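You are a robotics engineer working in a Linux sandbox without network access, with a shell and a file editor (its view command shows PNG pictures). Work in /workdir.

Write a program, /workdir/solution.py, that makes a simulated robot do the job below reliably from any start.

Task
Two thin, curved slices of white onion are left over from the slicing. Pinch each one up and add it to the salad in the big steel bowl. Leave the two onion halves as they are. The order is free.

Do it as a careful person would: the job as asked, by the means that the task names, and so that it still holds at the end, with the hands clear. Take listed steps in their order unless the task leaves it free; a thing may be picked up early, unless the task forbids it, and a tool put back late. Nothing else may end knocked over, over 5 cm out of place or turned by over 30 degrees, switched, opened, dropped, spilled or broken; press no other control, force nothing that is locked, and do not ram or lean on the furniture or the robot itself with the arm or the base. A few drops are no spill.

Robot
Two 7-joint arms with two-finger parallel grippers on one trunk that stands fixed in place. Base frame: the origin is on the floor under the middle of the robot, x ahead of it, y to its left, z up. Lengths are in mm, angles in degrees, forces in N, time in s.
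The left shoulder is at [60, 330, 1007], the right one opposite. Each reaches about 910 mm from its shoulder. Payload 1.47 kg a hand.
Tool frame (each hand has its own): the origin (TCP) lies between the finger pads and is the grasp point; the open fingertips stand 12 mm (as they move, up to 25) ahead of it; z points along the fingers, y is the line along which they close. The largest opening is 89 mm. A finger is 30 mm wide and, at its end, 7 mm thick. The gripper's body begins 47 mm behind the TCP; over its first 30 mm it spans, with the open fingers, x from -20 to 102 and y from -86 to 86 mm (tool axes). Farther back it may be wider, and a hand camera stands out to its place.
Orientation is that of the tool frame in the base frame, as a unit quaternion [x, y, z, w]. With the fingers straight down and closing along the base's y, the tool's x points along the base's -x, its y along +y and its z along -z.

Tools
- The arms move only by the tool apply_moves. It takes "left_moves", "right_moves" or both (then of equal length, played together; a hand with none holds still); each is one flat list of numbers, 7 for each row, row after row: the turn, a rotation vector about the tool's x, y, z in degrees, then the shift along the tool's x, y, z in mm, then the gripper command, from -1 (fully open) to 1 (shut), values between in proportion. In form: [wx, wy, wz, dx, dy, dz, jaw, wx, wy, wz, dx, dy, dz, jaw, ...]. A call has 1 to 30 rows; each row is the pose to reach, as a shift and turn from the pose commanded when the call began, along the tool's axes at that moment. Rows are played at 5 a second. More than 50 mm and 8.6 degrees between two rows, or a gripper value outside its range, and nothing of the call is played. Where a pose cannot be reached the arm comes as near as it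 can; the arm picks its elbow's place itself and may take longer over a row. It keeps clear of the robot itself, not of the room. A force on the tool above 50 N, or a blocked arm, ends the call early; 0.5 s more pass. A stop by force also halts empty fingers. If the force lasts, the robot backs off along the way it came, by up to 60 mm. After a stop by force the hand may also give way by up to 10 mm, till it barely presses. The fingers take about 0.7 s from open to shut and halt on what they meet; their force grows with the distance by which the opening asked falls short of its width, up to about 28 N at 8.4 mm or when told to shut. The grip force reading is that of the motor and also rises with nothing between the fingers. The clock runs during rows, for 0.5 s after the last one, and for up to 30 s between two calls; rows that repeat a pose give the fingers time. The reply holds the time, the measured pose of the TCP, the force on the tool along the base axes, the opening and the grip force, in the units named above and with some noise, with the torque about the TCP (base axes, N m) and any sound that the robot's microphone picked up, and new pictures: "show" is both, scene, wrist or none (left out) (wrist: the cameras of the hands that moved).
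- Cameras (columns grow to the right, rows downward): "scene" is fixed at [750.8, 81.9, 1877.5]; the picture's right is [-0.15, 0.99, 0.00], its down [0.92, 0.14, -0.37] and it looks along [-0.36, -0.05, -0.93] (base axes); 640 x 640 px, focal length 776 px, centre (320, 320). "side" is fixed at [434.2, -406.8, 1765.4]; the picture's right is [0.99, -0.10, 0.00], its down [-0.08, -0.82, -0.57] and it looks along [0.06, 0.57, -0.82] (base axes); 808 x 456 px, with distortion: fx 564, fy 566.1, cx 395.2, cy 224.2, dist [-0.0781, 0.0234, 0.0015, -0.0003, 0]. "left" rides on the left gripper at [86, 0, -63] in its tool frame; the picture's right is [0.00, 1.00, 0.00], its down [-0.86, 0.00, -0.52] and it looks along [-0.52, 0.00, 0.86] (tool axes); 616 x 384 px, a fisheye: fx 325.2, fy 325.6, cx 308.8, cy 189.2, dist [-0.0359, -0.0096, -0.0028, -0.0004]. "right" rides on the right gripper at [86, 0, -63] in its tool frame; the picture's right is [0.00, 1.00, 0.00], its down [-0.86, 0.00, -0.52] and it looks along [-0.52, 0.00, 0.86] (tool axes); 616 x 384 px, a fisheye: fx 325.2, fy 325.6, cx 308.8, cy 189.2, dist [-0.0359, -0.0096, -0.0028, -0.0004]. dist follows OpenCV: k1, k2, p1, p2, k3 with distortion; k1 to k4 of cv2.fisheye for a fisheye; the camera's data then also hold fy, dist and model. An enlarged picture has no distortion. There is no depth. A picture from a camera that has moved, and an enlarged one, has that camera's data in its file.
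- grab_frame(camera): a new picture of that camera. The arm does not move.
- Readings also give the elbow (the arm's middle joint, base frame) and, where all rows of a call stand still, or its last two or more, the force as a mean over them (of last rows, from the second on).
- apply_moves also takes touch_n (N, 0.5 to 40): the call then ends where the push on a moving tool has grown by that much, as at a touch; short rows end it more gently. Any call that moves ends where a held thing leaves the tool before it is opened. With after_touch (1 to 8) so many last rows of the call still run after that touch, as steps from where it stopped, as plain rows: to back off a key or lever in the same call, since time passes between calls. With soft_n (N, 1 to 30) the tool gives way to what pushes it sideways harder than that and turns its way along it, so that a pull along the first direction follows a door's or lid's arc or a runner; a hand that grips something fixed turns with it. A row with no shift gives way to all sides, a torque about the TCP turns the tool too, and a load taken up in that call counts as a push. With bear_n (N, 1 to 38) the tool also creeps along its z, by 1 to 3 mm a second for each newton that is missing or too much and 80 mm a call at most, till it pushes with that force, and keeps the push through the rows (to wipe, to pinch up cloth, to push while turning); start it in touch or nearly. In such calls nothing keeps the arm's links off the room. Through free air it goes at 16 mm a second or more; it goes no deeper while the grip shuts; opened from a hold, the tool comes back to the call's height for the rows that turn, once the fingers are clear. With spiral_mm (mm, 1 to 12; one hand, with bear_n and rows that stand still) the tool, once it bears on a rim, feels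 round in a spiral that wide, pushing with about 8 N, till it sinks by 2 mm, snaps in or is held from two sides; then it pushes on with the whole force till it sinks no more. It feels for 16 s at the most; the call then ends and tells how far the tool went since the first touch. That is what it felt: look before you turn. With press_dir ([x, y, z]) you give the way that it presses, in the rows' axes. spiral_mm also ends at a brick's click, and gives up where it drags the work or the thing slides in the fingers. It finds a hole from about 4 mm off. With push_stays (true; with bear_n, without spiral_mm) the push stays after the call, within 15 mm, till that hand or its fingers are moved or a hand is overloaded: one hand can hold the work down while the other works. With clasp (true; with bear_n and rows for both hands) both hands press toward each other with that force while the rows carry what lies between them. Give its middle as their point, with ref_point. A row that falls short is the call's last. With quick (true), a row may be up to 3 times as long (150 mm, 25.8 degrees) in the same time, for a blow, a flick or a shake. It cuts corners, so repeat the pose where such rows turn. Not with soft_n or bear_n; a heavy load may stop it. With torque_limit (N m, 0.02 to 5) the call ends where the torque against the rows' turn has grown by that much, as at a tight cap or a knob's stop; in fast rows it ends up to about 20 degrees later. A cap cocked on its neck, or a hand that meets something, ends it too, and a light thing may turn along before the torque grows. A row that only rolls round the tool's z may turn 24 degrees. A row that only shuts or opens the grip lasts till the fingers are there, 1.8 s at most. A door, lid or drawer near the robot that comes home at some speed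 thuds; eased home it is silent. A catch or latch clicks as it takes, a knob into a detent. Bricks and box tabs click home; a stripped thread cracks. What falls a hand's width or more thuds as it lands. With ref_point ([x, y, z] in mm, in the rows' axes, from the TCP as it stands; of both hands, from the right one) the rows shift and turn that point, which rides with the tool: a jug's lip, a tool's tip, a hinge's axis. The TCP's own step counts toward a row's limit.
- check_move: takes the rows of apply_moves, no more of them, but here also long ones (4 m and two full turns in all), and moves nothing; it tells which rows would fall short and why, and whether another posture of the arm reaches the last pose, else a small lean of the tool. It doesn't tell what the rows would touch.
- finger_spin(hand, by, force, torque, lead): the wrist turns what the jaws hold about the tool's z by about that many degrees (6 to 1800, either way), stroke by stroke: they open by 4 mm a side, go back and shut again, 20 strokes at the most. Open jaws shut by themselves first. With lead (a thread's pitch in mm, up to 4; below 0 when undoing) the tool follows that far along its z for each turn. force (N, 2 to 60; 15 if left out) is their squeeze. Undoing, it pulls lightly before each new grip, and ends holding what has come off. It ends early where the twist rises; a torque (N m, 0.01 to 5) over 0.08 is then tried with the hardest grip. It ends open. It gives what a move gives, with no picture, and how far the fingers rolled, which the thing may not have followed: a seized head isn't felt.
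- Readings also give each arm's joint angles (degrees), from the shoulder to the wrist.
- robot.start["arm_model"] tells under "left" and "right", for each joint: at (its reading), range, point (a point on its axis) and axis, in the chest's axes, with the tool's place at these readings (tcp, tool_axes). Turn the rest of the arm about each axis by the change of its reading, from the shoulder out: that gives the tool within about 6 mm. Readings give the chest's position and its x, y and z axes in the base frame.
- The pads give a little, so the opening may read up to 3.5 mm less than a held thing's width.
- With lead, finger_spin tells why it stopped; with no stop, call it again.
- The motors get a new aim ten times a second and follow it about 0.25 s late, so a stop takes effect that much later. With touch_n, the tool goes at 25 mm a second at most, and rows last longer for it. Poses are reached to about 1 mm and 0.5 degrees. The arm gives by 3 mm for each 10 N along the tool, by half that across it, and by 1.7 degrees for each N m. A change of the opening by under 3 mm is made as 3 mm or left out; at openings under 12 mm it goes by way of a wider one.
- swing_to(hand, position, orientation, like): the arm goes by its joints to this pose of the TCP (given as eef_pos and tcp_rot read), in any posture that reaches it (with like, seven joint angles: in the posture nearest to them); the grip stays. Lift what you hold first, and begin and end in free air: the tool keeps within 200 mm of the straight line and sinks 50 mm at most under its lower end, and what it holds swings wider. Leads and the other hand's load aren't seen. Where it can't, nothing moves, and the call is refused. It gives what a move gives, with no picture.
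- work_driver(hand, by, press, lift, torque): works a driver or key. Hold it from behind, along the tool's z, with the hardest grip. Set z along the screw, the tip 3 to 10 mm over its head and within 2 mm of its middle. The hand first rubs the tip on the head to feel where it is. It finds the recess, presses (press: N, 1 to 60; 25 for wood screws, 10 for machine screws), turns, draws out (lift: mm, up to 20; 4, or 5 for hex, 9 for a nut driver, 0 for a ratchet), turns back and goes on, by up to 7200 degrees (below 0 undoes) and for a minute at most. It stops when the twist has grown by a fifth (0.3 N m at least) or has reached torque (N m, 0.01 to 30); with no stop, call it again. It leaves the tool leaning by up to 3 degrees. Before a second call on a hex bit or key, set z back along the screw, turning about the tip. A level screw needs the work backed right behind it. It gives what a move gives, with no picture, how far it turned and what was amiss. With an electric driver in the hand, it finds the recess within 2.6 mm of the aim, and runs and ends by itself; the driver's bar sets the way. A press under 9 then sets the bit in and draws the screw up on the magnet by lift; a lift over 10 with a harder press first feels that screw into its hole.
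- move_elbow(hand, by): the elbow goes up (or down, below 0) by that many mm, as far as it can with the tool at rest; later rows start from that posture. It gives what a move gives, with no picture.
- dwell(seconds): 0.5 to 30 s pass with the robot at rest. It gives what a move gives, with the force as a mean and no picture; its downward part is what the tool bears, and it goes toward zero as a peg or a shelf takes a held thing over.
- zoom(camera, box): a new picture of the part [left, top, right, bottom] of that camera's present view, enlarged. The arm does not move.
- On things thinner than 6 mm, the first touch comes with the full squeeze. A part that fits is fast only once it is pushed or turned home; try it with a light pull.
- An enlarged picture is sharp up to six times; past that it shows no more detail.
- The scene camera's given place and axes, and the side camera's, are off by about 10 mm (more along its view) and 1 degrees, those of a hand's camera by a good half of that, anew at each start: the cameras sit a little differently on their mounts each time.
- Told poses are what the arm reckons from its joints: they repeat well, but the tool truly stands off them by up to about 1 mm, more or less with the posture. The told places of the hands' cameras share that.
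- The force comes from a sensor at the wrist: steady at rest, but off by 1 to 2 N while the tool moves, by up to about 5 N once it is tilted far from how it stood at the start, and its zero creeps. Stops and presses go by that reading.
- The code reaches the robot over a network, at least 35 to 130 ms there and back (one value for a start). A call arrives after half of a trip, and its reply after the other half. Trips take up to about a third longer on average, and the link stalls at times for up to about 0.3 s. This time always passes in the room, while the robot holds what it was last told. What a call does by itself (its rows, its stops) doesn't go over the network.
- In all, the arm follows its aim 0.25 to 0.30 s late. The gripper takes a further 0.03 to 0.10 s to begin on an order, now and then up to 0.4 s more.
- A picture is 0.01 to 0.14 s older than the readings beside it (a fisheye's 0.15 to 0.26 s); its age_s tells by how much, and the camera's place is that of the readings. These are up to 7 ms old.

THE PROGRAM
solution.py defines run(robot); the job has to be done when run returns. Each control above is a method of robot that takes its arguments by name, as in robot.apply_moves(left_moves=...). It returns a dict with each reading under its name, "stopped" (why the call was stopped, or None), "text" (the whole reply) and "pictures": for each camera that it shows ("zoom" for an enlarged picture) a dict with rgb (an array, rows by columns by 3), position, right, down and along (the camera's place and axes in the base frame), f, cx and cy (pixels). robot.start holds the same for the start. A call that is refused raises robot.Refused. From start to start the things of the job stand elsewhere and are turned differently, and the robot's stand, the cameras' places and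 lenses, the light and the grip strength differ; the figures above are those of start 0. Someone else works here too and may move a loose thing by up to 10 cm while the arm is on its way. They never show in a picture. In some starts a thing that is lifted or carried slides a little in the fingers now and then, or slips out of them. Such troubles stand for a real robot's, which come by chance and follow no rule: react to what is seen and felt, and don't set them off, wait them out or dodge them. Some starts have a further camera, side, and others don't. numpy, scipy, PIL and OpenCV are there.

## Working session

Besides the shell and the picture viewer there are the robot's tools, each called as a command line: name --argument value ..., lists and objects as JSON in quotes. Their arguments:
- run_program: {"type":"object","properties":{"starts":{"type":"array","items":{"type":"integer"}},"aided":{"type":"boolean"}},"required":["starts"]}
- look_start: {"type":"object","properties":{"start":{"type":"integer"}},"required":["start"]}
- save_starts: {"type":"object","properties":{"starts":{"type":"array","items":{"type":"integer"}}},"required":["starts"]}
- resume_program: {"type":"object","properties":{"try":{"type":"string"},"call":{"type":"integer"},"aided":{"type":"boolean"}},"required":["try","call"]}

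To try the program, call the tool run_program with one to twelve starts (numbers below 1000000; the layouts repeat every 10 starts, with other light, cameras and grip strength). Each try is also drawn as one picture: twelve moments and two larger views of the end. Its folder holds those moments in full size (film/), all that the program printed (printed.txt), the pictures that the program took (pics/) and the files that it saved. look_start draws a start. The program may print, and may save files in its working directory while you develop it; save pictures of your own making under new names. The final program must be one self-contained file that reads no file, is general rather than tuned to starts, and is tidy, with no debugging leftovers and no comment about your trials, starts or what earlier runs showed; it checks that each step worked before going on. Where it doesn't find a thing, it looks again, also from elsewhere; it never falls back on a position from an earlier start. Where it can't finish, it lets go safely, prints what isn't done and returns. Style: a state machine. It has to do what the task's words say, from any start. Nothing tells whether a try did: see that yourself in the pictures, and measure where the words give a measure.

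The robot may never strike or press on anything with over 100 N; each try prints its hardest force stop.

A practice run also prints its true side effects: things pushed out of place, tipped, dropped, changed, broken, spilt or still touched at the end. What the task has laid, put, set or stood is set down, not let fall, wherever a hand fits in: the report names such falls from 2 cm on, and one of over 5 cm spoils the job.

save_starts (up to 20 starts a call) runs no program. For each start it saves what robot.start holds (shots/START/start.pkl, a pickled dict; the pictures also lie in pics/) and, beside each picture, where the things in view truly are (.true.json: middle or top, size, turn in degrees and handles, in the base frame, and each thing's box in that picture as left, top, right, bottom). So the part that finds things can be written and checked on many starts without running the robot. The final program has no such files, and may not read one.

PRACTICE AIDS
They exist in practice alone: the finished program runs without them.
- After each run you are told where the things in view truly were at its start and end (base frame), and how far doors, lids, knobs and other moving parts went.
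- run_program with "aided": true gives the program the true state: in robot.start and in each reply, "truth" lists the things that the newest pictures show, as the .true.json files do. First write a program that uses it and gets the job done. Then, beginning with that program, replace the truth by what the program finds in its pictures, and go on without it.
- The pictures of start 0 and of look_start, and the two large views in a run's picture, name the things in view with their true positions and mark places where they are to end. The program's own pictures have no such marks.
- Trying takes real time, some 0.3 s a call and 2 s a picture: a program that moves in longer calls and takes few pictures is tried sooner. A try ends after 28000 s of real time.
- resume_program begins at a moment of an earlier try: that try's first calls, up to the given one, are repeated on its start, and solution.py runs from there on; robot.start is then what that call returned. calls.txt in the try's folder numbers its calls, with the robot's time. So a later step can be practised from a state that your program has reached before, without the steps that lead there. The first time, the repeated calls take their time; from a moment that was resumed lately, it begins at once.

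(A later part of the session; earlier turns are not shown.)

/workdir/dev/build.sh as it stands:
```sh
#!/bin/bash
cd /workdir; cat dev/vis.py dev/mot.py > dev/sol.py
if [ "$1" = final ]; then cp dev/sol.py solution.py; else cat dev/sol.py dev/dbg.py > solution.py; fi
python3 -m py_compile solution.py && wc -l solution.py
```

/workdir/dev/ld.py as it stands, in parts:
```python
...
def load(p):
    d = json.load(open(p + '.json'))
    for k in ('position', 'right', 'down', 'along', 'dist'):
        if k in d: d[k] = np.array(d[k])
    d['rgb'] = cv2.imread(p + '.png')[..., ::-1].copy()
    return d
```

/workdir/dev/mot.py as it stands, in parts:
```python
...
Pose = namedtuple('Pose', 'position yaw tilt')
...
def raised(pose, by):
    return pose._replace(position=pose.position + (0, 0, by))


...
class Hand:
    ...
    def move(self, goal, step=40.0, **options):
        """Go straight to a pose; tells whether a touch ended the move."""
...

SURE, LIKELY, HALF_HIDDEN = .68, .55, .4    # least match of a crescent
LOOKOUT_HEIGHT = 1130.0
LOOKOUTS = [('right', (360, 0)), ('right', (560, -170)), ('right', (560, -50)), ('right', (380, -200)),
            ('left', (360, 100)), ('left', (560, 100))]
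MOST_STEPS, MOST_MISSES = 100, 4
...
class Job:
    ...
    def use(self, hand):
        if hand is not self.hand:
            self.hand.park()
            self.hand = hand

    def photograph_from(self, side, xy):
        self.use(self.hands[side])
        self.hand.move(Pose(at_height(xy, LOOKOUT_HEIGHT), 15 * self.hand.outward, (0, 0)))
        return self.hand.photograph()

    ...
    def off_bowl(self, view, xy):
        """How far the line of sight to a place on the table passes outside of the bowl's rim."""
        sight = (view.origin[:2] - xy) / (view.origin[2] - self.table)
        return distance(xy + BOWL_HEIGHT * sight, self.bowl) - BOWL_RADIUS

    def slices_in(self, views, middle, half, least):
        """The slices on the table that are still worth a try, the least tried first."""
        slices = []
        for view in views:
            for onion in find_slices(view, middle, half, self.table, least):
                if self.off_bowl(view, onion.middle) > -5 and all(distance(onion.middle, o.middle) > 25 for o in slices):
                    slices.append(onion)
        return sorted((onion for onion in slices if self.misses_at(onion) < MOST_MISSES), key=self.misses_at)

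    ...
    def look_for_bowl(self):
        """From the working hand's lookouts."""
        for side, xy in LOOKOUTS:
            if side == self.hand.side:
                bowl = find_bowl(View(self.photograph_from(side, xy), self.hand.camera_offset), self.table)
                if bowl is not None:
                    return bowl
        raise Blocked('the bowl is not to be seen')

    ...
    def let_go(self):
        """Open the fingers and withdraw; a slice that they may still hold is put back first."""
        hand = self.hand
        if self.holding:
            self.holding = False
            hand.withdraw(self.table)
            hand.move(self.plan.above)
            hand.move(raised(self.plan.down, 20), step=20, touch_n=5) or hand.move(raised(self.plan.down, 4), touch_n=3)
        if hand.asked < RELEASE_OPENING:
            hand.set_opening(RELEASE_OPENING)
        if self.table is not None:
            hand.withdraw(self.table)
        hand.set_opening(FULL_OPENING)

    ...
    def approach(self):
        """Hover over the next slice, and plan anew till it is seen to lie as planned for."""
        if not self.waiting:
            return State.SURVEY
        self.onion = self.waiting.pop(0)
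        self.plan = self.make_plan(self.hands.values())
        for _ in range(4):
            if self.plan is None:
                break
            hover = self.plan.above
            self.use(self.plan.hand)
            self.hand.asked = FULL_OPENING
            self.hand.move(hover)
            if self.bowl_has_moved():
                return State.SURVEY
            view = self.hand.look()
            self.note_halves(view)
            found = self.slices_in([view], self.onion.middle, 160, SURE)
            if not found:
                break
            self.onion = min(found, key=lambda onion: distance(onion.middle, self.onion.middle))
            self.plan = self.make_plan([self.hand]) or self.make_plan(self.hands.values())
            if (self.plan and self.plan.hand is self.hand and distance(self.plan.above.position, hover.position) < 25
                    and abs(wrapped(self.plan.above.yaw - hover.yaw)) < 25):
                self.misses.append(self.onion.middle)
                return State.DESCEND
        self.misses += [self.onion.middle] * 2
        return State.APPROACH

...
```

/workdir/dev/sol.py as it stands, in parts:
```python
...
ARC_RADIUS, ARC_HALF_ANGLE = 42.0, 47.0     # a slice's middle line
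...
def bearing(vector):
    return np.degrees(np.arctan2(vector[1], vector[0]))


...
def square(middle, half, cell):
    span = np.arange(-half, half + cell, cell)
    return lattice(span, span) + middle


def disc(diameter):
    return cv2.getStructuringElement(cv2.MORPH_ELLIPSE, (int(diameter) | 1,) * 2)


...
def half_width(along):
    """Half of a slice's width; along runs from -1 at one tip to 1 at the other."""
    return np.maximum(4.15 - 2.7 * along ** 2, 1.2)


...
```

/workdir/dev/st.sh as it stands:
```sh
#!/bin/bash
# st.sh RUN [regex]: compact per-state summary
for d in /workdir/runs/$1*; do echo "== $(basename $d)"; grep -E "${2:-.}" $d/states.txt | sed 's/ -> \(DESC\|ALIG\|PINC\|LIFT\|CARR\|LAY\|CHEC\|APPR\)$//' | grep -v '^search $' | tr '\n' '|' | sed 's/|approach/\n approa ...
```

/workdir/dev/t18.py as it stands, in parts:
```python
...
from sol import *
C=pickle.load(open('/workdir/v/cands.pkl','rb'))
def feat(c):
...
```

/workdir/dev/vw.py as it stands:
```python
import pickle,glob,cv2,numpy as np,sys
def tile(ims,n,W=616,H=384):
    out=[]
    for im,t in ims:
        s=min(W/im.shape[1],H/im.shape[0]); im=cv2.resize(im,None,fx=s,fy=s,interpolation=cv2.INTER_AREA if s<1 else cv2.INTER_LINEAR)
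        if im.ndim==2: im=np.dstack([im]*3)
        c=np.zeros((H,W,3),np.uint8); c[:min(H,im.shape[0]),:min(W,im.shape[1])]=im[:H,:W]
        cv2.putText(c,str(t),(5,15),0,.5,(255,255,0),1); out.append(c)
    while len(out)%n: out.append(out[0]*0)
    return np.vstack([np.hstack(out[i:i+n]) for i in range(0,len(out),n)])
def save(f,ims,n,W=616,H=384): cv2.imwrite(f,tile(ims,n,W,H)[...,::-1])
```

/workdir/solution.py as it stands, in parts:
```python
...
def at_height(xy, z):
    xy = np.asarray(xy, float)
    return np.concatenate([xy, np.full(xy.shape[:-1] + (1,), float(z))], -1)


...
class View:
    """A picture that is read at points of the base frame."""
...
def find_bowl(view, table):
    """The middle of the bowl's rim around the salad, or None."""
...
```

View /workdir/v/cand.png

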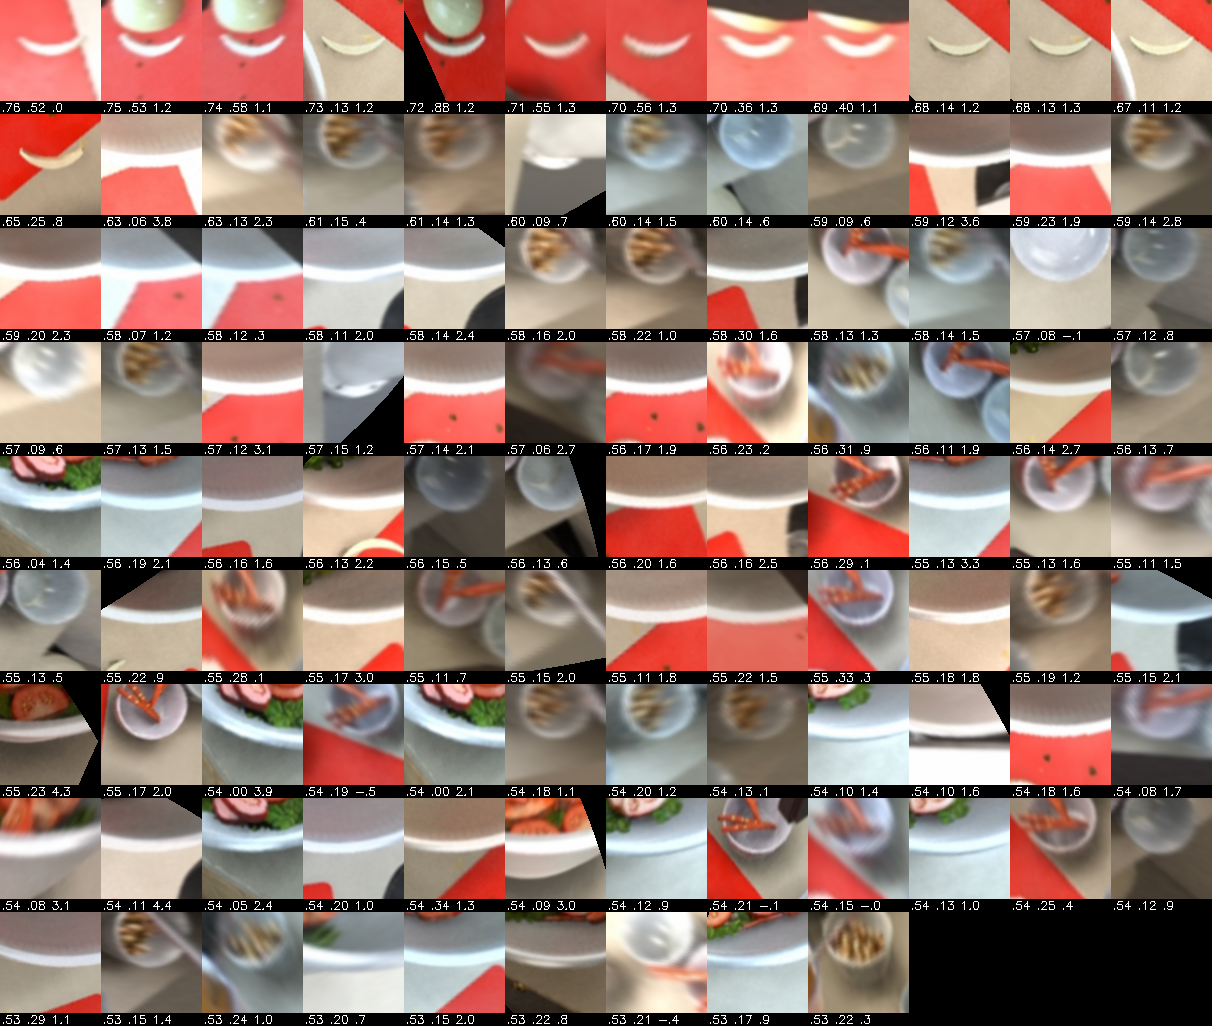

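```bash
cd /workdir/dev; cat > t19.py <<'E'
import pickle,numpy as np,cv2,warnings; warnings.simplefilter('ignore')
from sol import *
C=pickle.load(open('/workdir/v/cands.pkl','rb'))
xy=square((0,0),50,1); x,y=xy[...,0]+42,xy[...,1]
along=bearing((x,y))/47
off=np.maximum(abs(np.hypot(x,y)-42)-half_width(along),(abs(along)-1)*34)
for c in C:
    top=c['br']; near=disc(15)
    ground=cv2.morphologyEx(np.nan_to_num(top,nan=9),cv2.MORPH_OPEN,near)
    ridge=np.nan_to_num(top-ground).clip(0)
    lvl=np.median(ridge[off<0])
    m=(ridge>.4*lvl).astype(np.uint8)
    lab=cv2.connectedComponents(m)[1]
    ids=np.unique(lab[(off<-1)&(m>0)])
    comp=np.isin(lab,ids)
    c['iou']=(comp&(off<0)).sum()/((off<0).sum()+(comp&(off>3)).sum())
    c['wide']=(ridge/max(lvl,.03)).clip(0,1)[(off>4)&(off<18)].mean()
    c['true']=c['m']>.645 or (c['near']<20 and c['run']!=26)
for k in('iou','wide'):
    print(k,'true',np.percentile([c[k] for c in C if c['true']],[0,1,2,5,50,95,98,99,100]).round(2),'false',np.percentile([c[k] for c in C if not c['true'] and c['m']>.53],[0,1,2,5,50,95,98,99,100]).round(2))
def mont(sel,name):
    ims=[]
    for c in sel:
        im=np.ascontiguousarray(c['crop'][...,::-1]); im=np.vstack([im,np.zeros((13,101,3),np.uint8)])
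        cv2.putText(im,f"{c['m']:.2f} {c['iou']:.2f} {c['wide']:.2f}".replace('0.','.'),(1,111),0,.38,(255,255,255),1); ims.append(im)
    while len(ims)%12: ims.append(0*ims[0])
    cv2.imwrite(name,np.vstack([np.hstack(ims[i:i+12]) for i in range(0,len(ims),12)]))
mont(sorted([c for c in C if c['true']],key=lambda c:c['iou'])[:12]+sorted([c for c in C if not c['true']],key=lambda c:-c['iou'])[:24]+sorted([c for c in C if c['true']],key=lambda c:-c['wide'])[:12]+sorted([c for c in C if not c['true']],key=lambda c:c['wide'])[:12],'/workdir/v/cand.png')
E
python3 t19.py
```

```text
iou true [0.39 0.68 0.89 0.92 1.   1.   1.   1.   1.  ] false [0.22 0.26 0.27 0.31 0.45 0.83 0.86 0.89 0.93]
wide true [0.01 0.01 0.01 0.01 0.02 0.05 0.08 0.12 0.16] false [0.01 0.02 0.03 0.04 0.12 0.18 0.2  0.21 0.22]
```

View /workdir/v/cand.png

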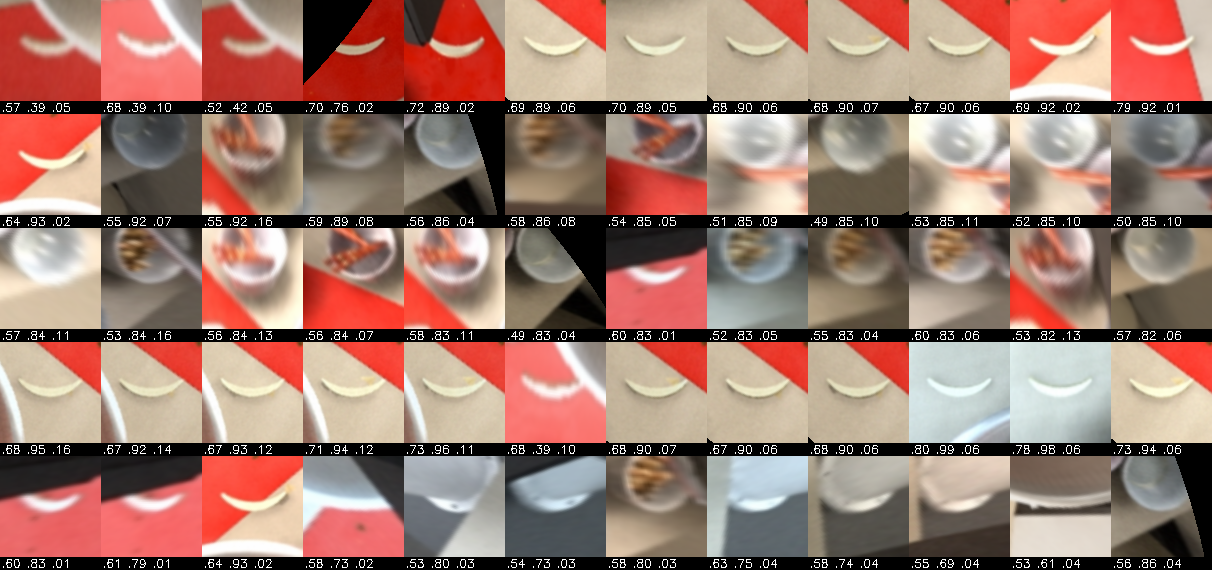

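```bash
cd /workdir/dev; cat > t19.py <<'E'
import pickle,numpy as np,cv2,warnings; warnings.simplefilter('ignore')
from sol import *
C=pickle.load(open('/workdir/v/cands.pkl','rb'))
def S(im,along,out):
    a=np.radians(along*ARC_HALF_ANGLE); r=ARC_RADIUS+out
    x=r*np.cos(a)-ARC_RADIUS+50; y=r*np.sin(a)+50
    return cv2.remap(im,np.atleast_2d(y).astype(np.float32),np.atleast_2d(x).astype(np.float32),cv2.INTER_LINEAR)[0]
for c in C:
    im=np.log(c['crop'].astype(np.float32)+60); al=np.linspace(-.9,.9,19)
    a,b,m=S(im,al,0*al-12),S(im,al,0*al+12),S(im,al,0*al)
    d=abs(a-b).max(-1); c['d']=np.median(d); c['r']=np.median(d)/max(np.median((m-np.maximum(a,b))[:,1]),.01)
    c['true']=c['m']>.638 or (c['near']<20 and c['run']!=26)
for k in('d','r'):
    print(k,'true',np.percentile([c[k] for c in C if c['true']],[0,50,90,95,98,99,100]).round(2),'false',np.percentile([c[k] for c in C if not c['true'] and c['m']>.5],[0,1,2,5,10,50]).round(2))
def mont(sel,name):
    ims=[]
    for c in sel:
        im=np.ascontiguousarray(c['crop'][...,::-1]); im=np.vstack([im,np.zeros((13,101,3),np.uint8)])
        cv2.putText(im,f"{c['m']:.2f} {c['d']:.2f} {c['r']:.2f}".replace('0.','.'),(1,111),0,.38,(255,255,255),1); ims.append(im)
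    while len(ims)%12: ims.append(0*ims[0])
    cv2.imwrite(name,np.vstack([np.hstack(ims[i:i+12]) for i in range(0,len(ims),12)]))
mont(sorted([c for c in C if c['true']],key=lambda c:-c['r'])[:12]+sorted([c for c in C if not c['true']],key=lambda c:c['r'])[:24],'/workdir/v/cand.png')
E
python3 t19.py
```

```text
d true [0.01 0.07 0.11 0.14 0.69 0.7  0.95] false [0.03 0.07 0.08 0.09 0.11 0.28]
r true [0.02 0.09 0.18 0.54 2.97 3.45 4.38] false [0.14 0.22 0.32 0.49 0.63 1.48]
```

View /workdir/v/cand.png

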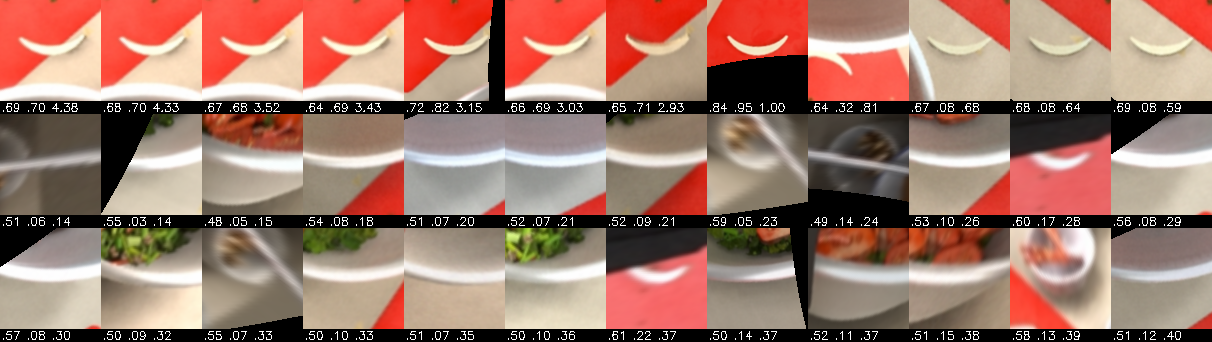

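```bash
cd /workdir; python3 - <<'E'
s=open('dev/mot.py').read()
def rep(a,b):
    global s
    assert s.count(a)==1,(a,s.count(a)); s=s.replace(a,b)
rep('''SURE, LIKELY, HALF_HIDDEN = .68, .55, .4    # least match of a crescent''','''SURE, CLEAR, LIKELY, HALF_HIDDEN = .68, .62, .58, .4     # least match of a crescent''')
rep('''LOOKOUTS = [('right', (360, 0)), ('right', (560, -170)), ('right', (560, -50)), ('right', (380, -200)),
            ('left', (360, 100)), ('left', (560, 100))]''','''LOOKOUTS = [('right', (360, 0), -15), ('right', (560, -170), -15), ('right', (560, -50), -15),    # hand, place, yaw
            ('right', (380, -200), -15), ('right', (620, -170), 75), ('left', (360, 100), 15), ('left', (560, 100), 15)]''')
rep('''    def photograph_from(self, side, xy):
        self.use(self.hands[side])
        self.hand.move(Pose(at_height(xy, LOOKOUT_HEIGHT), 15 * self.hand.outward, (0, 0)))''','''    def photograph_from(self, side, xy, yaw):
        self.use(self.hands[side])
        self.hand.move(Pose(at_height(xy, LOOKOUT_HEIGHT), yaw, (0, 0)))''')
rep('''        for side, xy in LOOKOUTS:
            if side == self.hand.side:
                bowl = find_bowl(View(self.photograph_from(side, xy), self.hand.camera_offset), self.table)''','''        for side, xy, yaw in LOOKOUTS:
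            if side == self.hand.side:
                bowl = find_bowl(View(self.photograph_from(side, xy, yaw), self.hand.camera_offset), self.table)''')
rep('''        for side, xy in LOOKOUTS:
            shots.append((self.hands[side], self.photograph_from(side, xy)))''','''        for side, xy, yaw in LOOKOUTS:
            shots.append((self.hands[side], self.photograph_from(side, xy, yaw)))''')
rep("self.off_bowl(view, onion.middle) > -5","self.off_bowl(view, onion.middle) > 8")
rep("self.slices_in([view], self.onion.middle, 160, SURE)","self.slices_in([view], self.onion.middle, 160, CLEAR)")
rep('''            hand.move(raised(self.plan.down, 20), step=20, touch_n=5) or hand.move(raised(self.plan.down, 4), touch_n=3)
''','''            if not hand.move(raised(self.plan.down, 20), step=20, touch_n=5):
                hand.move(raised(self.plan.down, 4), touch_n=3)
''')
open('dev/mot.py','w').write(s)
E
dev/build.sh; cat dev/awk.py >> solution.py; cat >> solution.py <<'E'
SCEN={0:[('shift',(60,70),0)],1:[('bowl',185,0,90)],2:[('half',0,62,200,0)],3:[('half',0,58,170,90)],5:[('bowl',195,10,60)],6:[],8:[('bowl',180,0,80)],9:[('bowl',180,-25,90)]}
E
```

```text
973 solution.py
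```

run_program --starts '[0,1,2,3,5,6,8,9]' --aided true

```text
start 0: the program ran to its end; ended at 315 s after 243 calls; force stops 0; side effects: none; picture: runs/029_start0/film.png
truly, at the start (base frame, mm): slice of onion middle [686.0, -123.0, 883.0], turned 59.0 degrees; big steel salad bowl middle [490.0, 170.0, 929.0], turned -90.0 degrees; slice of onion middle [686.0, -30.0, 883.0], turned -32.0 degrees; slice of tomato middle [415.0, 174.0, 921.0], turned -80.0 degrees; slice of tomato middle [424.0, 175.0, 916.0], turned -90.0 degrees; strip of chilli middle [415.0, 124.0, 918.0], turned -78.0 degrees; slice of tomato middle [437.0, 92.0, 926.0], turned -90.0 degrees; pinch of chopped herbs middle [413.0, 160.0, 917.0], turned -88.0 degrees; slice of tomato middle [459.0, 197.0, 919.0], turned -89.0 degrees; slice of tomato middle [445.0, 169.0, 910.0], turned -90.0 degrees; slice of tomato middle [443.0, 118.0, 914.0], turned -92.0 degrees; pinch of chopped herbs middle [423.0, 206.0, 915.0], turned -91.0 degrees; slice of tomato middle [465.0, 129.0, 917.0], turned -91.0 degrees; slice of tomato middle [456.0, 207.0, 911.0], turned -89.0 degrees; pinch of chopped herbs middle [434.0, 126.0, 903.0], turned -90.0 degrees; strip of chilli middle [477.0, 219.0, 916.0], turned -74.0 degrees
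truly, at the end (base frame, mm): slice of onion middle [477.0, 157.0, 924.0], turned 80.0 degrees; big steel salad bowl middle [490.0, 170.0, 929.0], turned -90.0 degrees; slice of onion middle [514.0, 167.0, 925.0], turned 104.0 degrees; pinch of chopped herbs middle [444.0, 226.0, 910.0], turned -89.0 degrees; slice of tomato middle [480.0, 234.0, 918.0], turned -88.0 degrees; pinch of chopped herbs middle [423.0, 206.0, 915.0], turned -91.0 degrees; slice of tomato middle [415.0, 174.0, 921.0], turned -80.0 degrees; slice of tomato middle [487.0, 242.0, 915.0], turned -88.0 degrees; strip of chilli middle [477.0, 219.0, 916.0], turned -73.0 degrees; slice of tomato middle [456.0, 207.0, 911.0], turned -89.0 degrees; slice of tomato middle [424.0, 175.0, 916.0], turned -90.0 degrees; slice of tomato middle [460.0, 197.0, 919.0], turned -89.0 degrees; slice of tomato middle [485.0, 215.0, 910.0], turned -90.0 degrees; strip of chilli middle [486.0, 208.0, 914.0], turned -92.0 degrees; pinch of chopped herbs middle [467.0, 208.0, 903.0], turned -90.0 degrees; strip of chilli middle [521.0, 238.0, 917.0], turned -85.0 degrees
truly, parts that move: top drawer slides from 0 (shut) to 475 (open) mm: 0 at the start, 0 to 0 on the way, 0 at the end
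Done: both slices are seen in the salad

start 1: the program ran to its end; ended at 349 s after 212 calls; force stops 0; side effects: none; picture: runs/029_start1/film.png
truly, at the start (base frame, mm): slice of onion middle [690.0, -100.0, 883.0], turned -90.0 degrees; big steel salad bowl middle [467.0, 176.0, 929.0], turned 8.0 degrees; slice of onion middle [690.0, -20.0, 883.0], turned -90.0 degrees; slice of tomato middle [405.0, 157.0, 919.0], turned 10.0 degrees; strip of chilli middle [395.0, 197.0, 917.0], turned 13.0 degrees; strip of chilli middle [410.0, 189.0, 919.0], turned 17.0 degrees; slice of tomato middle [396.0, 163.0, 915.0], turned 10.0 degrees; strip of chilli middle [399.0, 203.0, 916.0], turned 16.0 degrees; strip of chilli middle [420.0, 156.0, 916.0], turned 24.0 degrees; strip of chilli middle [418.0, 198.0, 917.0], turned 1.0 degrees; strip of chilli middle [436.0, 193.0, 917.0], turned 9.0 degrees; strip of chilli middle [430.0, 166.0, 914.0], turned 6.0 degrees; slice of tomato middle [405.0, 195.0, 911.0], turned 5.0 degrees; slice of tomato middle [444.0, 142.0, 919.0], turned 9.0 degrees; strip of chilli middle [445.0, 192.0, 917.0], turned 19.0 degrees; slice of tomato middle [423.0, 165.0, 910.0], turned 8.0 degrees
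truly, at the end (base frame, mm): slice of onion middle [474.0, 176.0, 921.0], turned -58.0 degrees; big steel salad bowl middle [467.0, 176.0, 929.0], turned 8.0 degrees; slice of onion middle [654.0, 0.0, 882.0], turned -67.0 degrees; slice of tomato middle [422.0, 224.0, 912.0], turned 8.0 degrees; strip of chilli middle [399.0, 203.0, 916.0], turned 16.0 degrees; strip of chilli middle [395.0, 197.0, 917.0], turned 13.0 degrees; pinch of chopped herbs middle [416.0, 228.0, 903.0], turned 8.0 degrees; strip of chilli middle [418.0, 198.0, 917.0], turned 1.0 degrees; strip of chilli middle [410.0, 189.0, 919.0], turned 17.0 degrees; slice of tomato middle [405.0, 195.0, 911.0], turned 5.0 degrees; pinch of chopped herbs middle [450.0, 240.0, 903.0], turned 8.0 degrees; slice of tomato middle [469.0, 235.0, 911.0], turned 8.0 degrees; pinch of chopped herbs middle [401.0, 199.0, 903.0], turned 8.0 degrees; strip of chilli middle [436.0, 193.0, 917.0], turned 9.0 degrees; slice of tomato middle [430.0, 191.0, 912.0], turned 8.0 degrees; pinch of chopped herbs middle [439.0, 210.0, 903.0], turned 8.0 degrees
truly, parts that move: top drawer slides from 0 (shut) to 475 (open) mm: 0 at the start, 0 to 0 on the way, 0 at the end
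Not done: 1 of 2 slices are known to be in the salad

start 2: the program ran to its end; ended at 213 s after 188 calls; force stops 0; side effects: none; picture: runs/029_start2/film.png
truly, at the start (base frame, mm): slice of onion middle [649.0, -218.0, 883.0], turned -64.0 degrees; big steel salad bowl middle [402.0, 73.0, 929.0], turned 180.0 degrees; slice of onion middle [644.0, -92.0, 883.0], turned 39.0 degrees; strip of chilli middle [376.0, 42.0, 922.0], turned 180.0 degrees; slice of tomato middle [324.0, 126.0, 926.0], turned -180.0 degrees; slice of tomato middle [361.0, 99.0, 917.0], turned 179.0 degrees; slice of tomato middle [418.0, 72.0, 918.0], turned -179.0 degrees; strip of chilli middle [422.0, 54.0, 917.0], turned -169.0 degrees; slice of tomato middle [430.0, 103.0, 919.0], turned -179.0 degrees; slice of tomato middle [389.0, 44.0, 916.0], turned -180.0 degrees; strip of chilli middle [368.0, 63.0, 913.0], turned -173.0 degrees; strip of chilli middle [430.0, 52.0, 917.0], turned -180.0 degrees; slice of tomato middle [407.0, 148.0, 921.0], turned -170.0 degrees; slice of tomato middle [400.0, 72.0, 911.0], turned 180.0 degrees; slice of tomato middle [350.0, 120.0, 914.0], turned 178.0 degrees; slice of tomato middle [408.0, 139.0, 916.0], turned -180.0 degrees
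truly, at the end (base frame, mm): slice of onion middle [386.0, 74.0, 923.0], turned -17.0 degrees; big steel salad bowl middle [402.0, 73.0, 929.0], turned 180.0 degrees; slice of onion middle [394.0, 81.0, 921.0], turned 73.0 degrees; strip of chilli middle [356.0, 148.0, 917.0], turned -168.0 degrees; slice of tomato middle [324.0, 126.0, 926.0], turned -180.0 degrees; slice of tomato middle [406.0, 148.0, 921.0], turned -171.0 degrees; pinch of chopped herbs middle [393.0, 149.0, 917.0], turned -178.0 degrees; slice of tomato middle [407.0, 139.0, 916.0], turned 180.0 degrees; slice of tomato middle [350.0, 120.0, 914.0], turned 178.0 degrees; pinch of chopped herbs middle [358.0, 129.0, 903.0], turned 180.0 degrees
Done: both slices are seen in the salad

start 3: the program ran to its end; ended at 492 s after 347 calls; force stops 0; side effects: none; picture: runs/029_start3/film.png
truly, at the start (base frame, mm): slice of onion middle [611.0, -217.0, 883.0], turned 108.0 degrees; big steel salad bowl middle [440.0, 70.0, 929.0], turned -90.0 degrees; slice of onion middle [661.0, -86.0, 883.0], turned -95.0 degrees; slice of tomato middle [365.0, 74.0, 921.0], turned -80.0 degrees; slice of tomato middle [409.0, 98.0, 919.0], turned -89.0 degrees; slice of tomato middle [430.0, 134.0, 919.0], turned -88.0 degrees; slice of tomato middle [374.0, 75.0, 916.0], turned -90.0 degrees; strip of chilli middle [427.0, 119.0, 916.0], turned -74.0 degrees; slice of tomato middle [406.0, 107.0, 911.0], turned -89.0 degrees; slice of tomato middle [441.0, 86.0, 918.0], turned -89.0 degrees; strip of chilli middle [436.0, 108.0, 914.0], turned -92.0 degrees; slice of tomato middle [437.0, 142.0, 915.0], turned -88.0 degrees; strip of chilli middle [461.0, 124.0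, 919.0], turned -81.0 degrees; pinch of chopped herbs middle [373.0, 106.0, 915.0], turned -91.0 degrees; slice of tomato middle [395.0, 69.0, 910.0], turned -90.0 degrees; strip of chilli middle [459.0, 90.0, 917.0], turned -79.0 degrees
truly, at the end (base frame, mm): slice of onion middle [611.0, -217.0, 883.0], turned 108.0 degrees; big steel salad bowl middle [440.0, 70.0, 929.0], turned -90.0 degrees; slice of onion middle [669.0, -70.0, 883.0], turned -77.0 degrees; slice of tomato middle [430.0, 134.0, 919.0], turned -88.0 degrees; slice of tomato middle [437.0, 142.0, 915.0], turned -88.0 degrees
APPROACH: the right hand fell short
APPROACH: the right hand fell short
APPROACH: the right hand fell short
APPROACH: the right hand fell short
APPROACH: the right hand fell short
APPROACH: the right hand fell short
APPROACH: the right hand fell short
APPROACH: the right hand fell short
APPROACH: the right hand fell short
APPROACH: the right hand fell short
APPROACH: the right hand fell short
APPROACH: the right hand fell short
APPROACH: the right hand fell short
APPROACH: the right hand fell short
APPROACH: the right hand fell short
APPROACH: the right hand fell short
APPROACH: the right hand fell short
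APPROACH: the right hand fell short
APPROACH: the right hand fell short
APPROACH: the right hand fell short
APPROACH: the right hand fell short
APPROACH: the right hand fell short
APPROACH: the right hand fell short
APPROACH: the right hand fell short
APPROACH: the right hand fell short
APPROACH: the right hand fell short
APPROACH: the right hand fell short
APPROACH: the right hand fell short
APPROACH: the right hand fell short
APPROACH: the right hand fell short
APPROACH: the right hand fell short
APPROACH: the right hand fell short
Not done: 0 of 2 slices are known to be in the salad

start 5: the program ran to its end; ended at 209 s after 159 calls; force stops 0; side effects: none; picture: runs/029_start5/film.png
truly, at the start (base frame, mm): slice of onion middle [690.0, -150.0, 883.0], turned -90.0 degrees; big steel salad bowl middle [485.0, 113.0, 929.0], turned 89.0 degrees; slice of onion middle [677.0, -41.0, 883.0], turned 106.0 degrees; strip of chilli middle [454.0, 139.0, 922.0], turned 90.0 degrees; slice of tomato middle [427.0, 124.0, 911.0], turned 89.0 degrees; slice of tomato middle [456.0, 126.0, 916.0], turned 90.0 degrees; slice of tomato middle [430.0, 76.0, 912.0], turned 89.0 degrees; strip of chilli middle [466.0, 94.0, 917.0], turned 100.0 degrees; strip of chilli middle [464.0, 85.0, 917.0], turned 90.0 degrees; strip of chilli middle [456.0, 68.0, 917.0], turned 82.0 degrees; strip of chilli middle [464.0, 59.0, 919.0], turned 98.0 degrees; strip of chilli middle [448.0, 50.0, 916.0], turned 97.0 degrees; strip of chilli middle [453.0, 45.0, 917.0], turned 94.0 degrees; pinch of chopped herbs middle [419.0, 106.0, 903.0], turned 89.0 degrees; slice of tomato middle [484.0, 97.0, 918.0], turned 91.0 degrees; slice of tomato middle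 [464.0, 78.0, 912.0], turned 90.0 degrees
truly, at the end (base frame, mm): slice of onion middle [496.0, 112.0, 922.0], turned -59.0 degrees; big steel salad bowl middle [485.0, 113.0, 929.0], turned 89.0 degrees; slice of onion middle [650.0, 33.0, 883.0], turned 55.0 degrees; crumb of minced pork middle [475.0, 195.0, 914.0], turned 93.0 degrees; strip of chilli middle [477.0, 192.0, 909.0], turned 107.0 degrees; crumb of minced pork middle [464.0, 176.0, 911.0], turned 90.0 degrees; crumb of minced pork middle [485.0, 190.0, 911.0], turned 94.0 degrees; pinch of chopped herbs middle [444.0, 172.0, 903.0], turned 89.0 degrees; crumb of minced pork middle [494.0, 187.0, 910.0], turned 89.0 degrees; strip of chilli middle [454.0, 139.0, 922.0], turned 90.0 degrees
truly, parts that move: top drawer slides from 0 (shut) to 475 (open) mm: 0 at the start, 0 to 0 on the way, 0 at the end
Not done: 1 of 2 slices are known to be in the salad

start 6: the program ran to its end; ended at 247 s after 187 calls; force stops 0; side effects: none; picture: runs/029_start6/film.png
truly, at the start (base frame, mm): slice of onion middle [721.0, -236.0, 883.0], turned 171.0 degrees; big steel salad bowl middle [523.0, 53.0, 929.0], turned 87.0 degrees; slice of onion middle [749.0, -72.0, 883.0], turned -106.0 degrees; slice of tomato middle [465.0, 67.0, 911.0], turned 87.0 degrees; strip of chilli middle [493.0, 81.0, 922.0], turned 87.0 degrees; slice of tomato middle [467.0, 19.0, 912.0], turned 87.0 degrees; pinch of chopped herbs middle [457.0, 49.0, 903.0], turned 87.0 degrees; pinch of chopped herbs middle [462.0, 88.0, 903.0], turned 87.0 degrees; slice of tomato middle [495.0, 67.0, 916.0], turned 87.0 degrees; pinch of chopped herbs middle [462.0, 14.0, 903.0], turned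 87.0 degrees; strip of chilli middle [492.0, 9.0, 917.0], turned 79.0 degrees; strip of chilli middle [483.0, -8.0, 916.0], turned 95.0 degrees; strip of chilli middle [500.0, 26.0, 917.0], turned 87.0 degrees; strip of chilli middle [503.0, 34.0, 917.0], turned 98.0 degrees; strip of chilli middle [488.0, -14.0, 918.0], turned 91.0 degrees; strip of chilli middle [499.0, 0.0, 919.0], turned 96.0 degrees
truly, at the end (base frame, mm): slice of onion middle [504.0, 49.0, 925.0], turned 151.0 degrees; big steel salad bowl middle [523.0, 53.0, 929.0], turned 87.0 degrees; slice of onion middle [537.0, 27.0, 921.0], turned -83.0 degrees
truly, parts that move: top drawer slides from 0 (shut) to 475 (open) mm: 0 at the start, 0 to 0 on the way, 0 at the end
Done: both slices are seen in the salad

start 8: the program ran to its end; ended at 306 s after 197 calls; force stops 0; side effects: none; picture: runs/029_start8/film.png
truly, at the start (base frame, mm): slice of onion middle [690.0, -150.0, 883.0], turned -90.0 degrees; big steel salad bowl middle [471.0, 2.0, 929.0], turned -171.0 degrees; slice of onion middle [702.0, -27.0, 883.0], turned 71.0 degrees; slice of tomato middle [385.0, 42.0, 926.0], turned -171.0 degrees; strip of chilli middle [413.0, 69.0, 918.0], turned -159.0 degrees; slice of tomato middle [463.0, 77.0, 921.0], turned -161.0 degrees; slice of tomato middle [412.0, 40.0, 914.0], turned -173.0 degrees; slice of tomato middle [466.0, 68.0, 916.0], turned -170.0 degrees; slice of tomato middle [427.0, 20.0, 917.0], turned -172.0 degrees; pinch of chopped herbs middle [449.0, 76.0, 917.0], turned -169.0 degrees; pinch of chopped herbs middle [419.0, 50.0, 903.0], turned -171.0 degrees; slice of tomato middle [463.0, 47.0, 910.0], turned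 -170.0 degrees; pinch of chopped herbs middle [403.0, 24.0, 903.0], turned -171.0 degrees; slice of tomato middle [493.0, 36.0, 919.0], turned -170.0 degrees; pinch of chopped herbs middle [445.0, 34.0, 903.0], turned -170.0 degrees; pinch of chopped herbs middle [496.0, 74.0, 915.0], turned -172.0 degrees
truly, at the end (base frame, mm): slice of onion middle [499.0, 2.0, 924.0], turned -61.0 degrees; big steel salad bowl middle [471.0, 2.0, 929.0], turned -171.0 degrees; slice of onion middle [636.0, -13.0, 883.0], turned 113.0 degrees
truly, parts that move: top drawer slides from 0 (shut) to 475 (open) mm: 0 at the start, 0 to 0 on the way, 0 at the end
Not done: 1 of 2 slices are known to be in the salad

start 9: the program ran to its end; ended at 421 s after 251 calls; force stops 0; side effects: none; picture: runs/029_start9/film.png
truly, at the start (base frame, mm): slice of onion middle [667.0, -146.0, 883.0], turned 58.0 degrees; big steel salad bowl middle [490.0, 120.0, 929.0], turned -90.0 degrees; slice of onion middle [714.0, -58.0, 883.0], turned -93.0 degrees; slice of tomato middle [415.0, 124.0, 921.0], turned -80.0 degrees; strip of chilli middle [415.0, 74.0, 918.0], turned -78.0 degrees; slice of tomato middle [437.0, 42.0, 926.0], turned -90.0 degrees; slice of tomato middle [424.0, 125.0, 916.0], turned -90.0 degrees; pinch of chopped herbs middle [413.0, 110.0, 917.0], turned -88.0 degrees; slice of tomato middle [443.0, 68.0, 914.0], turned -92.0 degrees; slice of tomato middle [465.0, 79.0, 917.0], turned -91.0 degrees; slice of tomato middle [445.0, 119.0, 910.0], turned -90.0 degrees; pinch of chopped herbs middle [423.0, 156.0, 915.0], turned -91.0 degrees; pinch of chopped herbs middle [434.0, 76.0, 903.0], turned -90.0 degrees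; slice of tomato middle [459.0, 147.0, 919.0], turned -89.0 degrees; pinch of chopped herbs middle [454.0, 99.0, 903.0], turned -90.0 degrees; slice of tomato middle [456.0, 157.0, 911.0], turned -89.0 degrees
truly, at the end (base frame, mm): slice of onion middle [512.0, -23.0, 882.0], turned 31.0 degrees; big steel salad bowl middle [490.0, 120.0, 929.0], turned -90.0 degrees; slice of onion middle [503.0, 117.0, 922.0], turned -66.0 degrees; slice of tomato middle [480.0, 184.0, 918.0], turned -88.0 degrees; pinch of chopped herbs middle [444.0, 176.0, 910.0], turned -89.0 degrees; slice of tomato middle [487.0, 192.0, 915.0], turned -88.0 degrees; pinch of chopped herbs middle [423.0, 156.0, 915.0], turned -91.0 degrees; strip of chilli middle [477.0, 169.0, 916.0], turned -73.0 degrees; slice of tomato middle [415.0, 124.0, 921.0], turned -80.0 degrees; slice of tomato middle [456.0, 157.0, 911.0], turned -89.0 degrees; pinch of chopped herbs middle [482.0, 187.0, 903.0], turned -90.0 degrees; slice of tomato middle [460.0, 147.0, 919.0], turned -89.0 degrees
truly, parts that move: top drawer slides from 0 (shut) to 475 (open) mm: 0 at the start, 0 to 0 on the way, 0 at the end
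Not done: 1 of 2 slices are known to be in the salad
```

```bash
cd /workdir; dev/build.sh; for s in 0 1 2 5 6 8 9; do dev/st.sh 029_start$s 'PLACED|survey|approach|descend|align|pinch' | sed 's/halves \[.*\] seen/seen/; s/[()]//g; s/  */ /g' | cut -c1-330 | head -12; done; dev/st.sh 029_start3 'PLACED|survey|approach|descend' | sed 's/halves \[.*\] seen/seen/; s/[()]//g; s/  */ /g' | cut -c1-330 | head -4; grep -A4 '^APPROACH' runs/029_start3/log.txt | tail -6
```

```text
973 solution.py
== 029_start0
PLACED 'shift', 60, 70, 0 at [737.2 33.9] -> None|survey table 881.4 bowl [491. 163.] seen [[732.7, 32.7], 294, [ 688.5, -133.7], 295]
 approach left [735. 32.2] h294 tw307 pitch -0 roll 24.0 w4 [-55.1 -14.8]|descend table 881.2 -> DRAW|survey table 881.2 bowl [491. 163.] seen [[691.1, 19. ], 328, [ 688.4, -133.7], 296]
 approach left [694.6 20.2] h329 tw85 pitch 0 roll -1.5 w30 |descend -0.8 -0.4 0 table 882.4|align -2.1 0.1 -1 -0.2 0.5 -1|pinch 11.3:11.2/0.7 10.8:11.2/0.3 10.5:11.2/1.6 h1.3 max 1.8
 approach right [ 692.7 -133.5] h299 tw192 pitch 0 roll 0.0 w30 |descend -3.7 0.2 1 table 881.5|align -1.1 0.1 1|pinch 11.7:11.6/0.6 10.9:11.2/1.6 h1.0 max 2.1|
== 029_start1
PLACED 'bowl', 185, 0, 90 at [607.2 49.9] -> None|survey table 882.3 bowl [464. 178.] seen [[681.9, -94. ], 148, [607.5, 48.7], 136]
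 approach right [680.5 -94.4] h148 tw218 pitch 0 roll 0.0 w30 |descend -2.4 0.8 -1 table 882.3|align -0.3 -0.3 0|pinch 11.7:12.0/1.5 h1.0 max 1.7
 approach right [606.7 50.3] h136 tw84 pitch 18 roll 0.0 w4 [ 28.5 -49.4]|descend table 880.3 -> DRAW|survey table 880.3 bowl [465. 178.] seen [[642.6, 1.1], 175]
 approach left [642.6 1.1] h176 tw115 pitch 0 roll 0.0 w30 
 approach left [642.6 1.1] h176 tw115 pitch 0 roll 0.0 w30 -> SURV|survey table 880.3 bowl [465. 178.] seen [[642.9, 0.5], 175]
 approach left [642.9 0.5] h175 tw161 pitch -0 roll -6.0 w4 [-40.3 -40.3]
 approach left [642.9 0.5] h175 tw161 pitch -0 roll -6.0 w4 [-40.3 -40.3] -> SURV|survey table 880.3 bowl [465. 176.] seen [[ 991.9, -315.7], 247]
 approach 
 approach -> SURV|survey table 880.3 bowl [465. 178.] seen [[ 889. , -335.3], 253, [ 984.7, -312.4], 230]
 approach 
 approach 
== 029_start2
PLACED 'half', 0, 62, 200, 0 at [ 664.7 -141.2] -> None|survey table 881.6 bowl [399. 78.] seen [[ 657.9, -141.7], 283, [ 635.8, -214. ], 178]
 approach right [ 664.4 -140.6] h284 tw177 pitch 0 roll 0.0 w30 |descend 0.1 0.6 0 table 881.7|align 0.1 0.8 -1|pinch 10.9:11.2/1.0 h0.7 max 1.1
 approach right [ 637. -211.6] h176 tw254 pitch 0 roll 0.0 w30 |descend 0.7 0.3 1 table 881.9|align 0.3 0.6 1|pinch 12.1:12.0/0.3 11.3:11.6/1.8 h1.0 max 2.1|
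== 029_start5
PLACED 'bowl', 195, 10, 60 at [658.7 21.7] -> None|survey table 882.7 bowl [490. 115.] seen [[ 682.6, -144.6], 150, [658.8, 22.5], 301]
 approach right [ 680.7 -144.4] h149 tw222 pitch 0 roll 0.0 w30 |descend -2.8 1.2 1 table 882.6|align 0.5 0.1 2|pinch 11.5:11.9/1.5 h1.3 max 1.6
 approach 
 approach -> SURV|survey table 882.6 bowl [490. 115.] seen [[657.9, 22.3], 300]
 approach 
 approach -> SURV|survey table 882.6 bowl [488. 115.] seen [] -> FINI|
== 029_start6
survey table 879.8 bowl [518. 58.] seen [[ 723.3, -226.9], 51, [736.2, -64.8], 136]
 approach right [ 728.3 -227.9] h51 tw312 pitch 0 roll 0.0 w30 |descend 0.9 1.0 1 table 881.4|align -4.5 -0.3 3 0.5 -0.4 1|pinch 11.4:11.2/1.2 h0.9 max 1.5
 approach right [740. -63.1] h136 tw113 pitch -0 roll -24.0 w4 [-40.3 -40.3]
 approach right [740. -63.1] h136 tw113 pitch -0 roll -24.0 w4 [-40.3 -40.3] -> SURV|survey table 881.4 bowl [515. 60.] seen [[735.6, -65.2], 136]
 approach right [745.3 -65.2] h136 tw99 pitch 0 roll -24.0 w4 [-49.4 -28.5]|descend table 879.8 -> DRAW|survey table 879.8 bowl [518. 57.] seen [[692.3, -93.3], 135]
 approach right [696. -90.7] h136 tw206 pitch 0 roll 0.0 w30 |descend 1.5 0.7 0 table 883.6|align -1.6 -0.0 1 -1.1 0.2 -0|pinch 10.8:10.8/0.9 h0.8 max 1.2|
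== 029_start8
PLACED 'bowl', 180, 0, 80 at [645.9 -22.5] -> None|survey table 881.6 bowl [470. 9.] seen [[ 675.9, -140.4], 149]
 approach right [ 682.3 -141.8] h149 tw223 pitch 0 roll 0.0 w30 |descend 0.1 0.6 1 table 882.4|align -3.3 -0.7 -5 -0.4 -0.1 -0|pinch 11.7:12.0/0.8 11.3:11.6/1.4 h0.6 max 2.0
 approach right [ 682.3 -141.8] h149 tw223 pitch 0 roll 0.0 w30 -> SURV|survey table 882.4 bowl [468. 10.] seen [[646. , -17.4], 355]
 approach 
 approach -> SURV|survey table 882.4 bowl [468. 8.] seen [[645. , -17.4], -4]
 approach 
 approach -> SURV|survey table 882.4 bowl [464. 11.] seen [] -> FINI|
== 029_start9
PLACED 'bowl', 180, -25, 90 at [516.3 -54.2] -> None|survey table 882.0 bowl [494. 122.] seen [[705.9, -49.7], 147, [512.9, -31.6], 271]
 approach right [707.6 -52.7] h148 tw215 pitch -2 roll 0.0 w30 |descend -2.2 -0.7 -0 table 881.9|align -0.7 0.5 0|pinch 10.5:10.8/1.4 h0.8 max 1.8
 approach 
 approach -> SURV|survey table 881.9 bowl [494. 122.] seen [[512.6, -31.7], 270]
 approach 
 approach -> SURV|survey table 881.9 bowl [496. 122.] seen [[ 883.3, -383.9], 244, [263.2, 160.7], 0, [243.6, 127.2], 299]
 approach 
 approach left [263.2 160.7] h0 tw130 pitch 0 roll 0.0 w30 
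 approach left [243.6 127.2] h300 tw77 pitch 0 roll 0.0 w30 
 approach left [243.6 127.2] h300 tw77 pitch 0 roll 0.0 w30 -> SURV|survey table 881.9 bowl [496. 122.] seen [[1001.1, -359.1], 265, [264. , 161.7], 0]
 approach 
== 029_start3
PLACED 'half', 0, 58, 170, 90 at [ 668.9 -106.9] -> None|survey table 882.6 bowl [434. 78.] seen [[ 661.7, -109.4], 176, [ 617.2, -215.7], 348]
 approach right [ 666.6 -114. ] h175 tw90 pitch -6 roll -0.0 w4 [-14.8 55.1]|descend table 881.7 -> DRAW|survey table 881.7 bowl [438. 76.] seen [[654.2, -65.3], 164, [ 617.2, -216. ], 348]
 approach right [654.2 -65.3] h165 tw231 pitch 0 roll 0.0 w30 -> None|survey table 881.7 bowl [442. 68.] seen [[653.9, -66.4], 165, [ 616.8, -215.9], 348]
--
APPROACH
  t488.0 r n14 [617.8, -60.2, 1077.1] F[0.2, -0.3, -0.1] ask89.00 w88.8 g0.1 j7 -61.4  
FINISH
  t488.8 r n1 [617.7, -60.0, 1077.0] F[0.4, -0.2, -0.1] ask89.00 w88.8 g0.0 j7 -61.5  
  t492.2 r n14 [279.2, -419.1, 1228.5] F[0.6, 0.2, -0.2] ask89.00 w88.8 g0.0 j7 -54.4  
```

```bash
cd /workdir; n=$(grep -n '^DRAW' runs/029_start3/log.txt | head -1 | cut -d: -f1); sed -n "$n,$((n+22))p" runs/029_start3/log.txt | cut -c1-110; cat dev/vv.py | head -20; sed -n 1,3p runs/029_start3/calls.txt | cut -c1-200
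```

```text
DRAW
  t105.1 r n2 [686.2, -167.2, 909.1] F[0.1, -0.3, -0.1] ask4.00 w4.0 g0.1 j7 65.9  
  t108.3 r n13 [671.9, -112.3, 909.7] F[0.1, -0.9, -0.1] ask4.00 w4.0 g0.1 j7 71.7  
RECOVER
  t109.3 r n1 [671.9, -112.4, 909.7] F[0.2, -0.8, -0.3] ask22.00 w22.1 g0.1 j7 71.7  
  t110.3 r n2 [671.6, -112.4, 924.4] F[0.0, -0.7, -0.5] ask22.00 w22.1 g0.0 j7 72.2  
  t112.1 r n5 [665.9, -101.5, 1044.2] F[0.0, -0.7, -0.3] ask22.00 w22.1 g0.0 j7 78.9  
  t113.9 r n1 [665.9, -101.5, 1044.0] F[0.2, -0.7, -0.3] ask89.00 w88.8 g0.0 j7 78.9  
SURVEY
  t118.0 r n18 [517.9, -51.0, 1085.3] F[-0.1, -0.4, -0.2] ask89.00 w88.8 g0.0 j7 -26.1  
  t122.2 r n18 [368.5, -3.3, 1128.6] F[0.5, -0.5, -0.2] ask89.00 w88.8 g0.0 j7 -103.7  
  t123.2 r n2 [360.2, -0.1, 1130.2] F[0.3, -0.5, -0.3] ask89.00 w88.8 g0.1 j7 -108.4  
  t125.5 r n8 [561.0, -169.7, 1129.3] F[0.1, -0.6, -0.1] ask89.00 w88.8 g0.0 j7 -131.5  
  t127.1 r n4 [559.3, -49.9, 1130.1] F[0.3, -0.6, -0.5] ask89.00 w88.8 g0.1 j7 -119.8  
APPROACH
  t130.8 r n14 [615.1, -59.8, 1080.1] F[-0.1, -0.5, -0.3] ask89.00 w88.8 g0.1 j7 -64.0  
RECOVER
  t131.7 r n1 [615.1, -59.8, 1080.5] F[0.1, -0.6, -0.1] ask89.00 w88.8 g0.1 j7 -64.1  
SURVEY
  t134.1 r n9 [359.4, 0.0, 1129.7] F[0.5, -0.5, -0.1] ask89.00 w88.8 g0.1 j7 -77.5  
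  t136.3 r n8 [560.1, -170.8, 1128.4] F[0.7, -0.7, -0.4] ask89.00 w88.8 g0.1 j7 -112.0  
  t138.1 r n5 [559.8, -49.9, 1130.7] F[0.4, -0.5, -0.3] ask89.00 w88.8 g0.0 j7 -109.0  
APPROACH
import pickle,sys
from vw import save
V=pickle.load(open(f'/workdir/runs/{sys.argv[1]}/views.pkl','rb'))
sel=[int(a) for a in sys.argv[2:]] or range(len(V))
save('/workdir/v/a.png',[(V[i]['pic']['rgb'],f"{i} {V[i]['state']} t{V[i]['t']}") for i in sel],3,554,346)
1 3.0 s apply_moves
2 5.0 s apply_moves
3 5.1 s grab_frame
```

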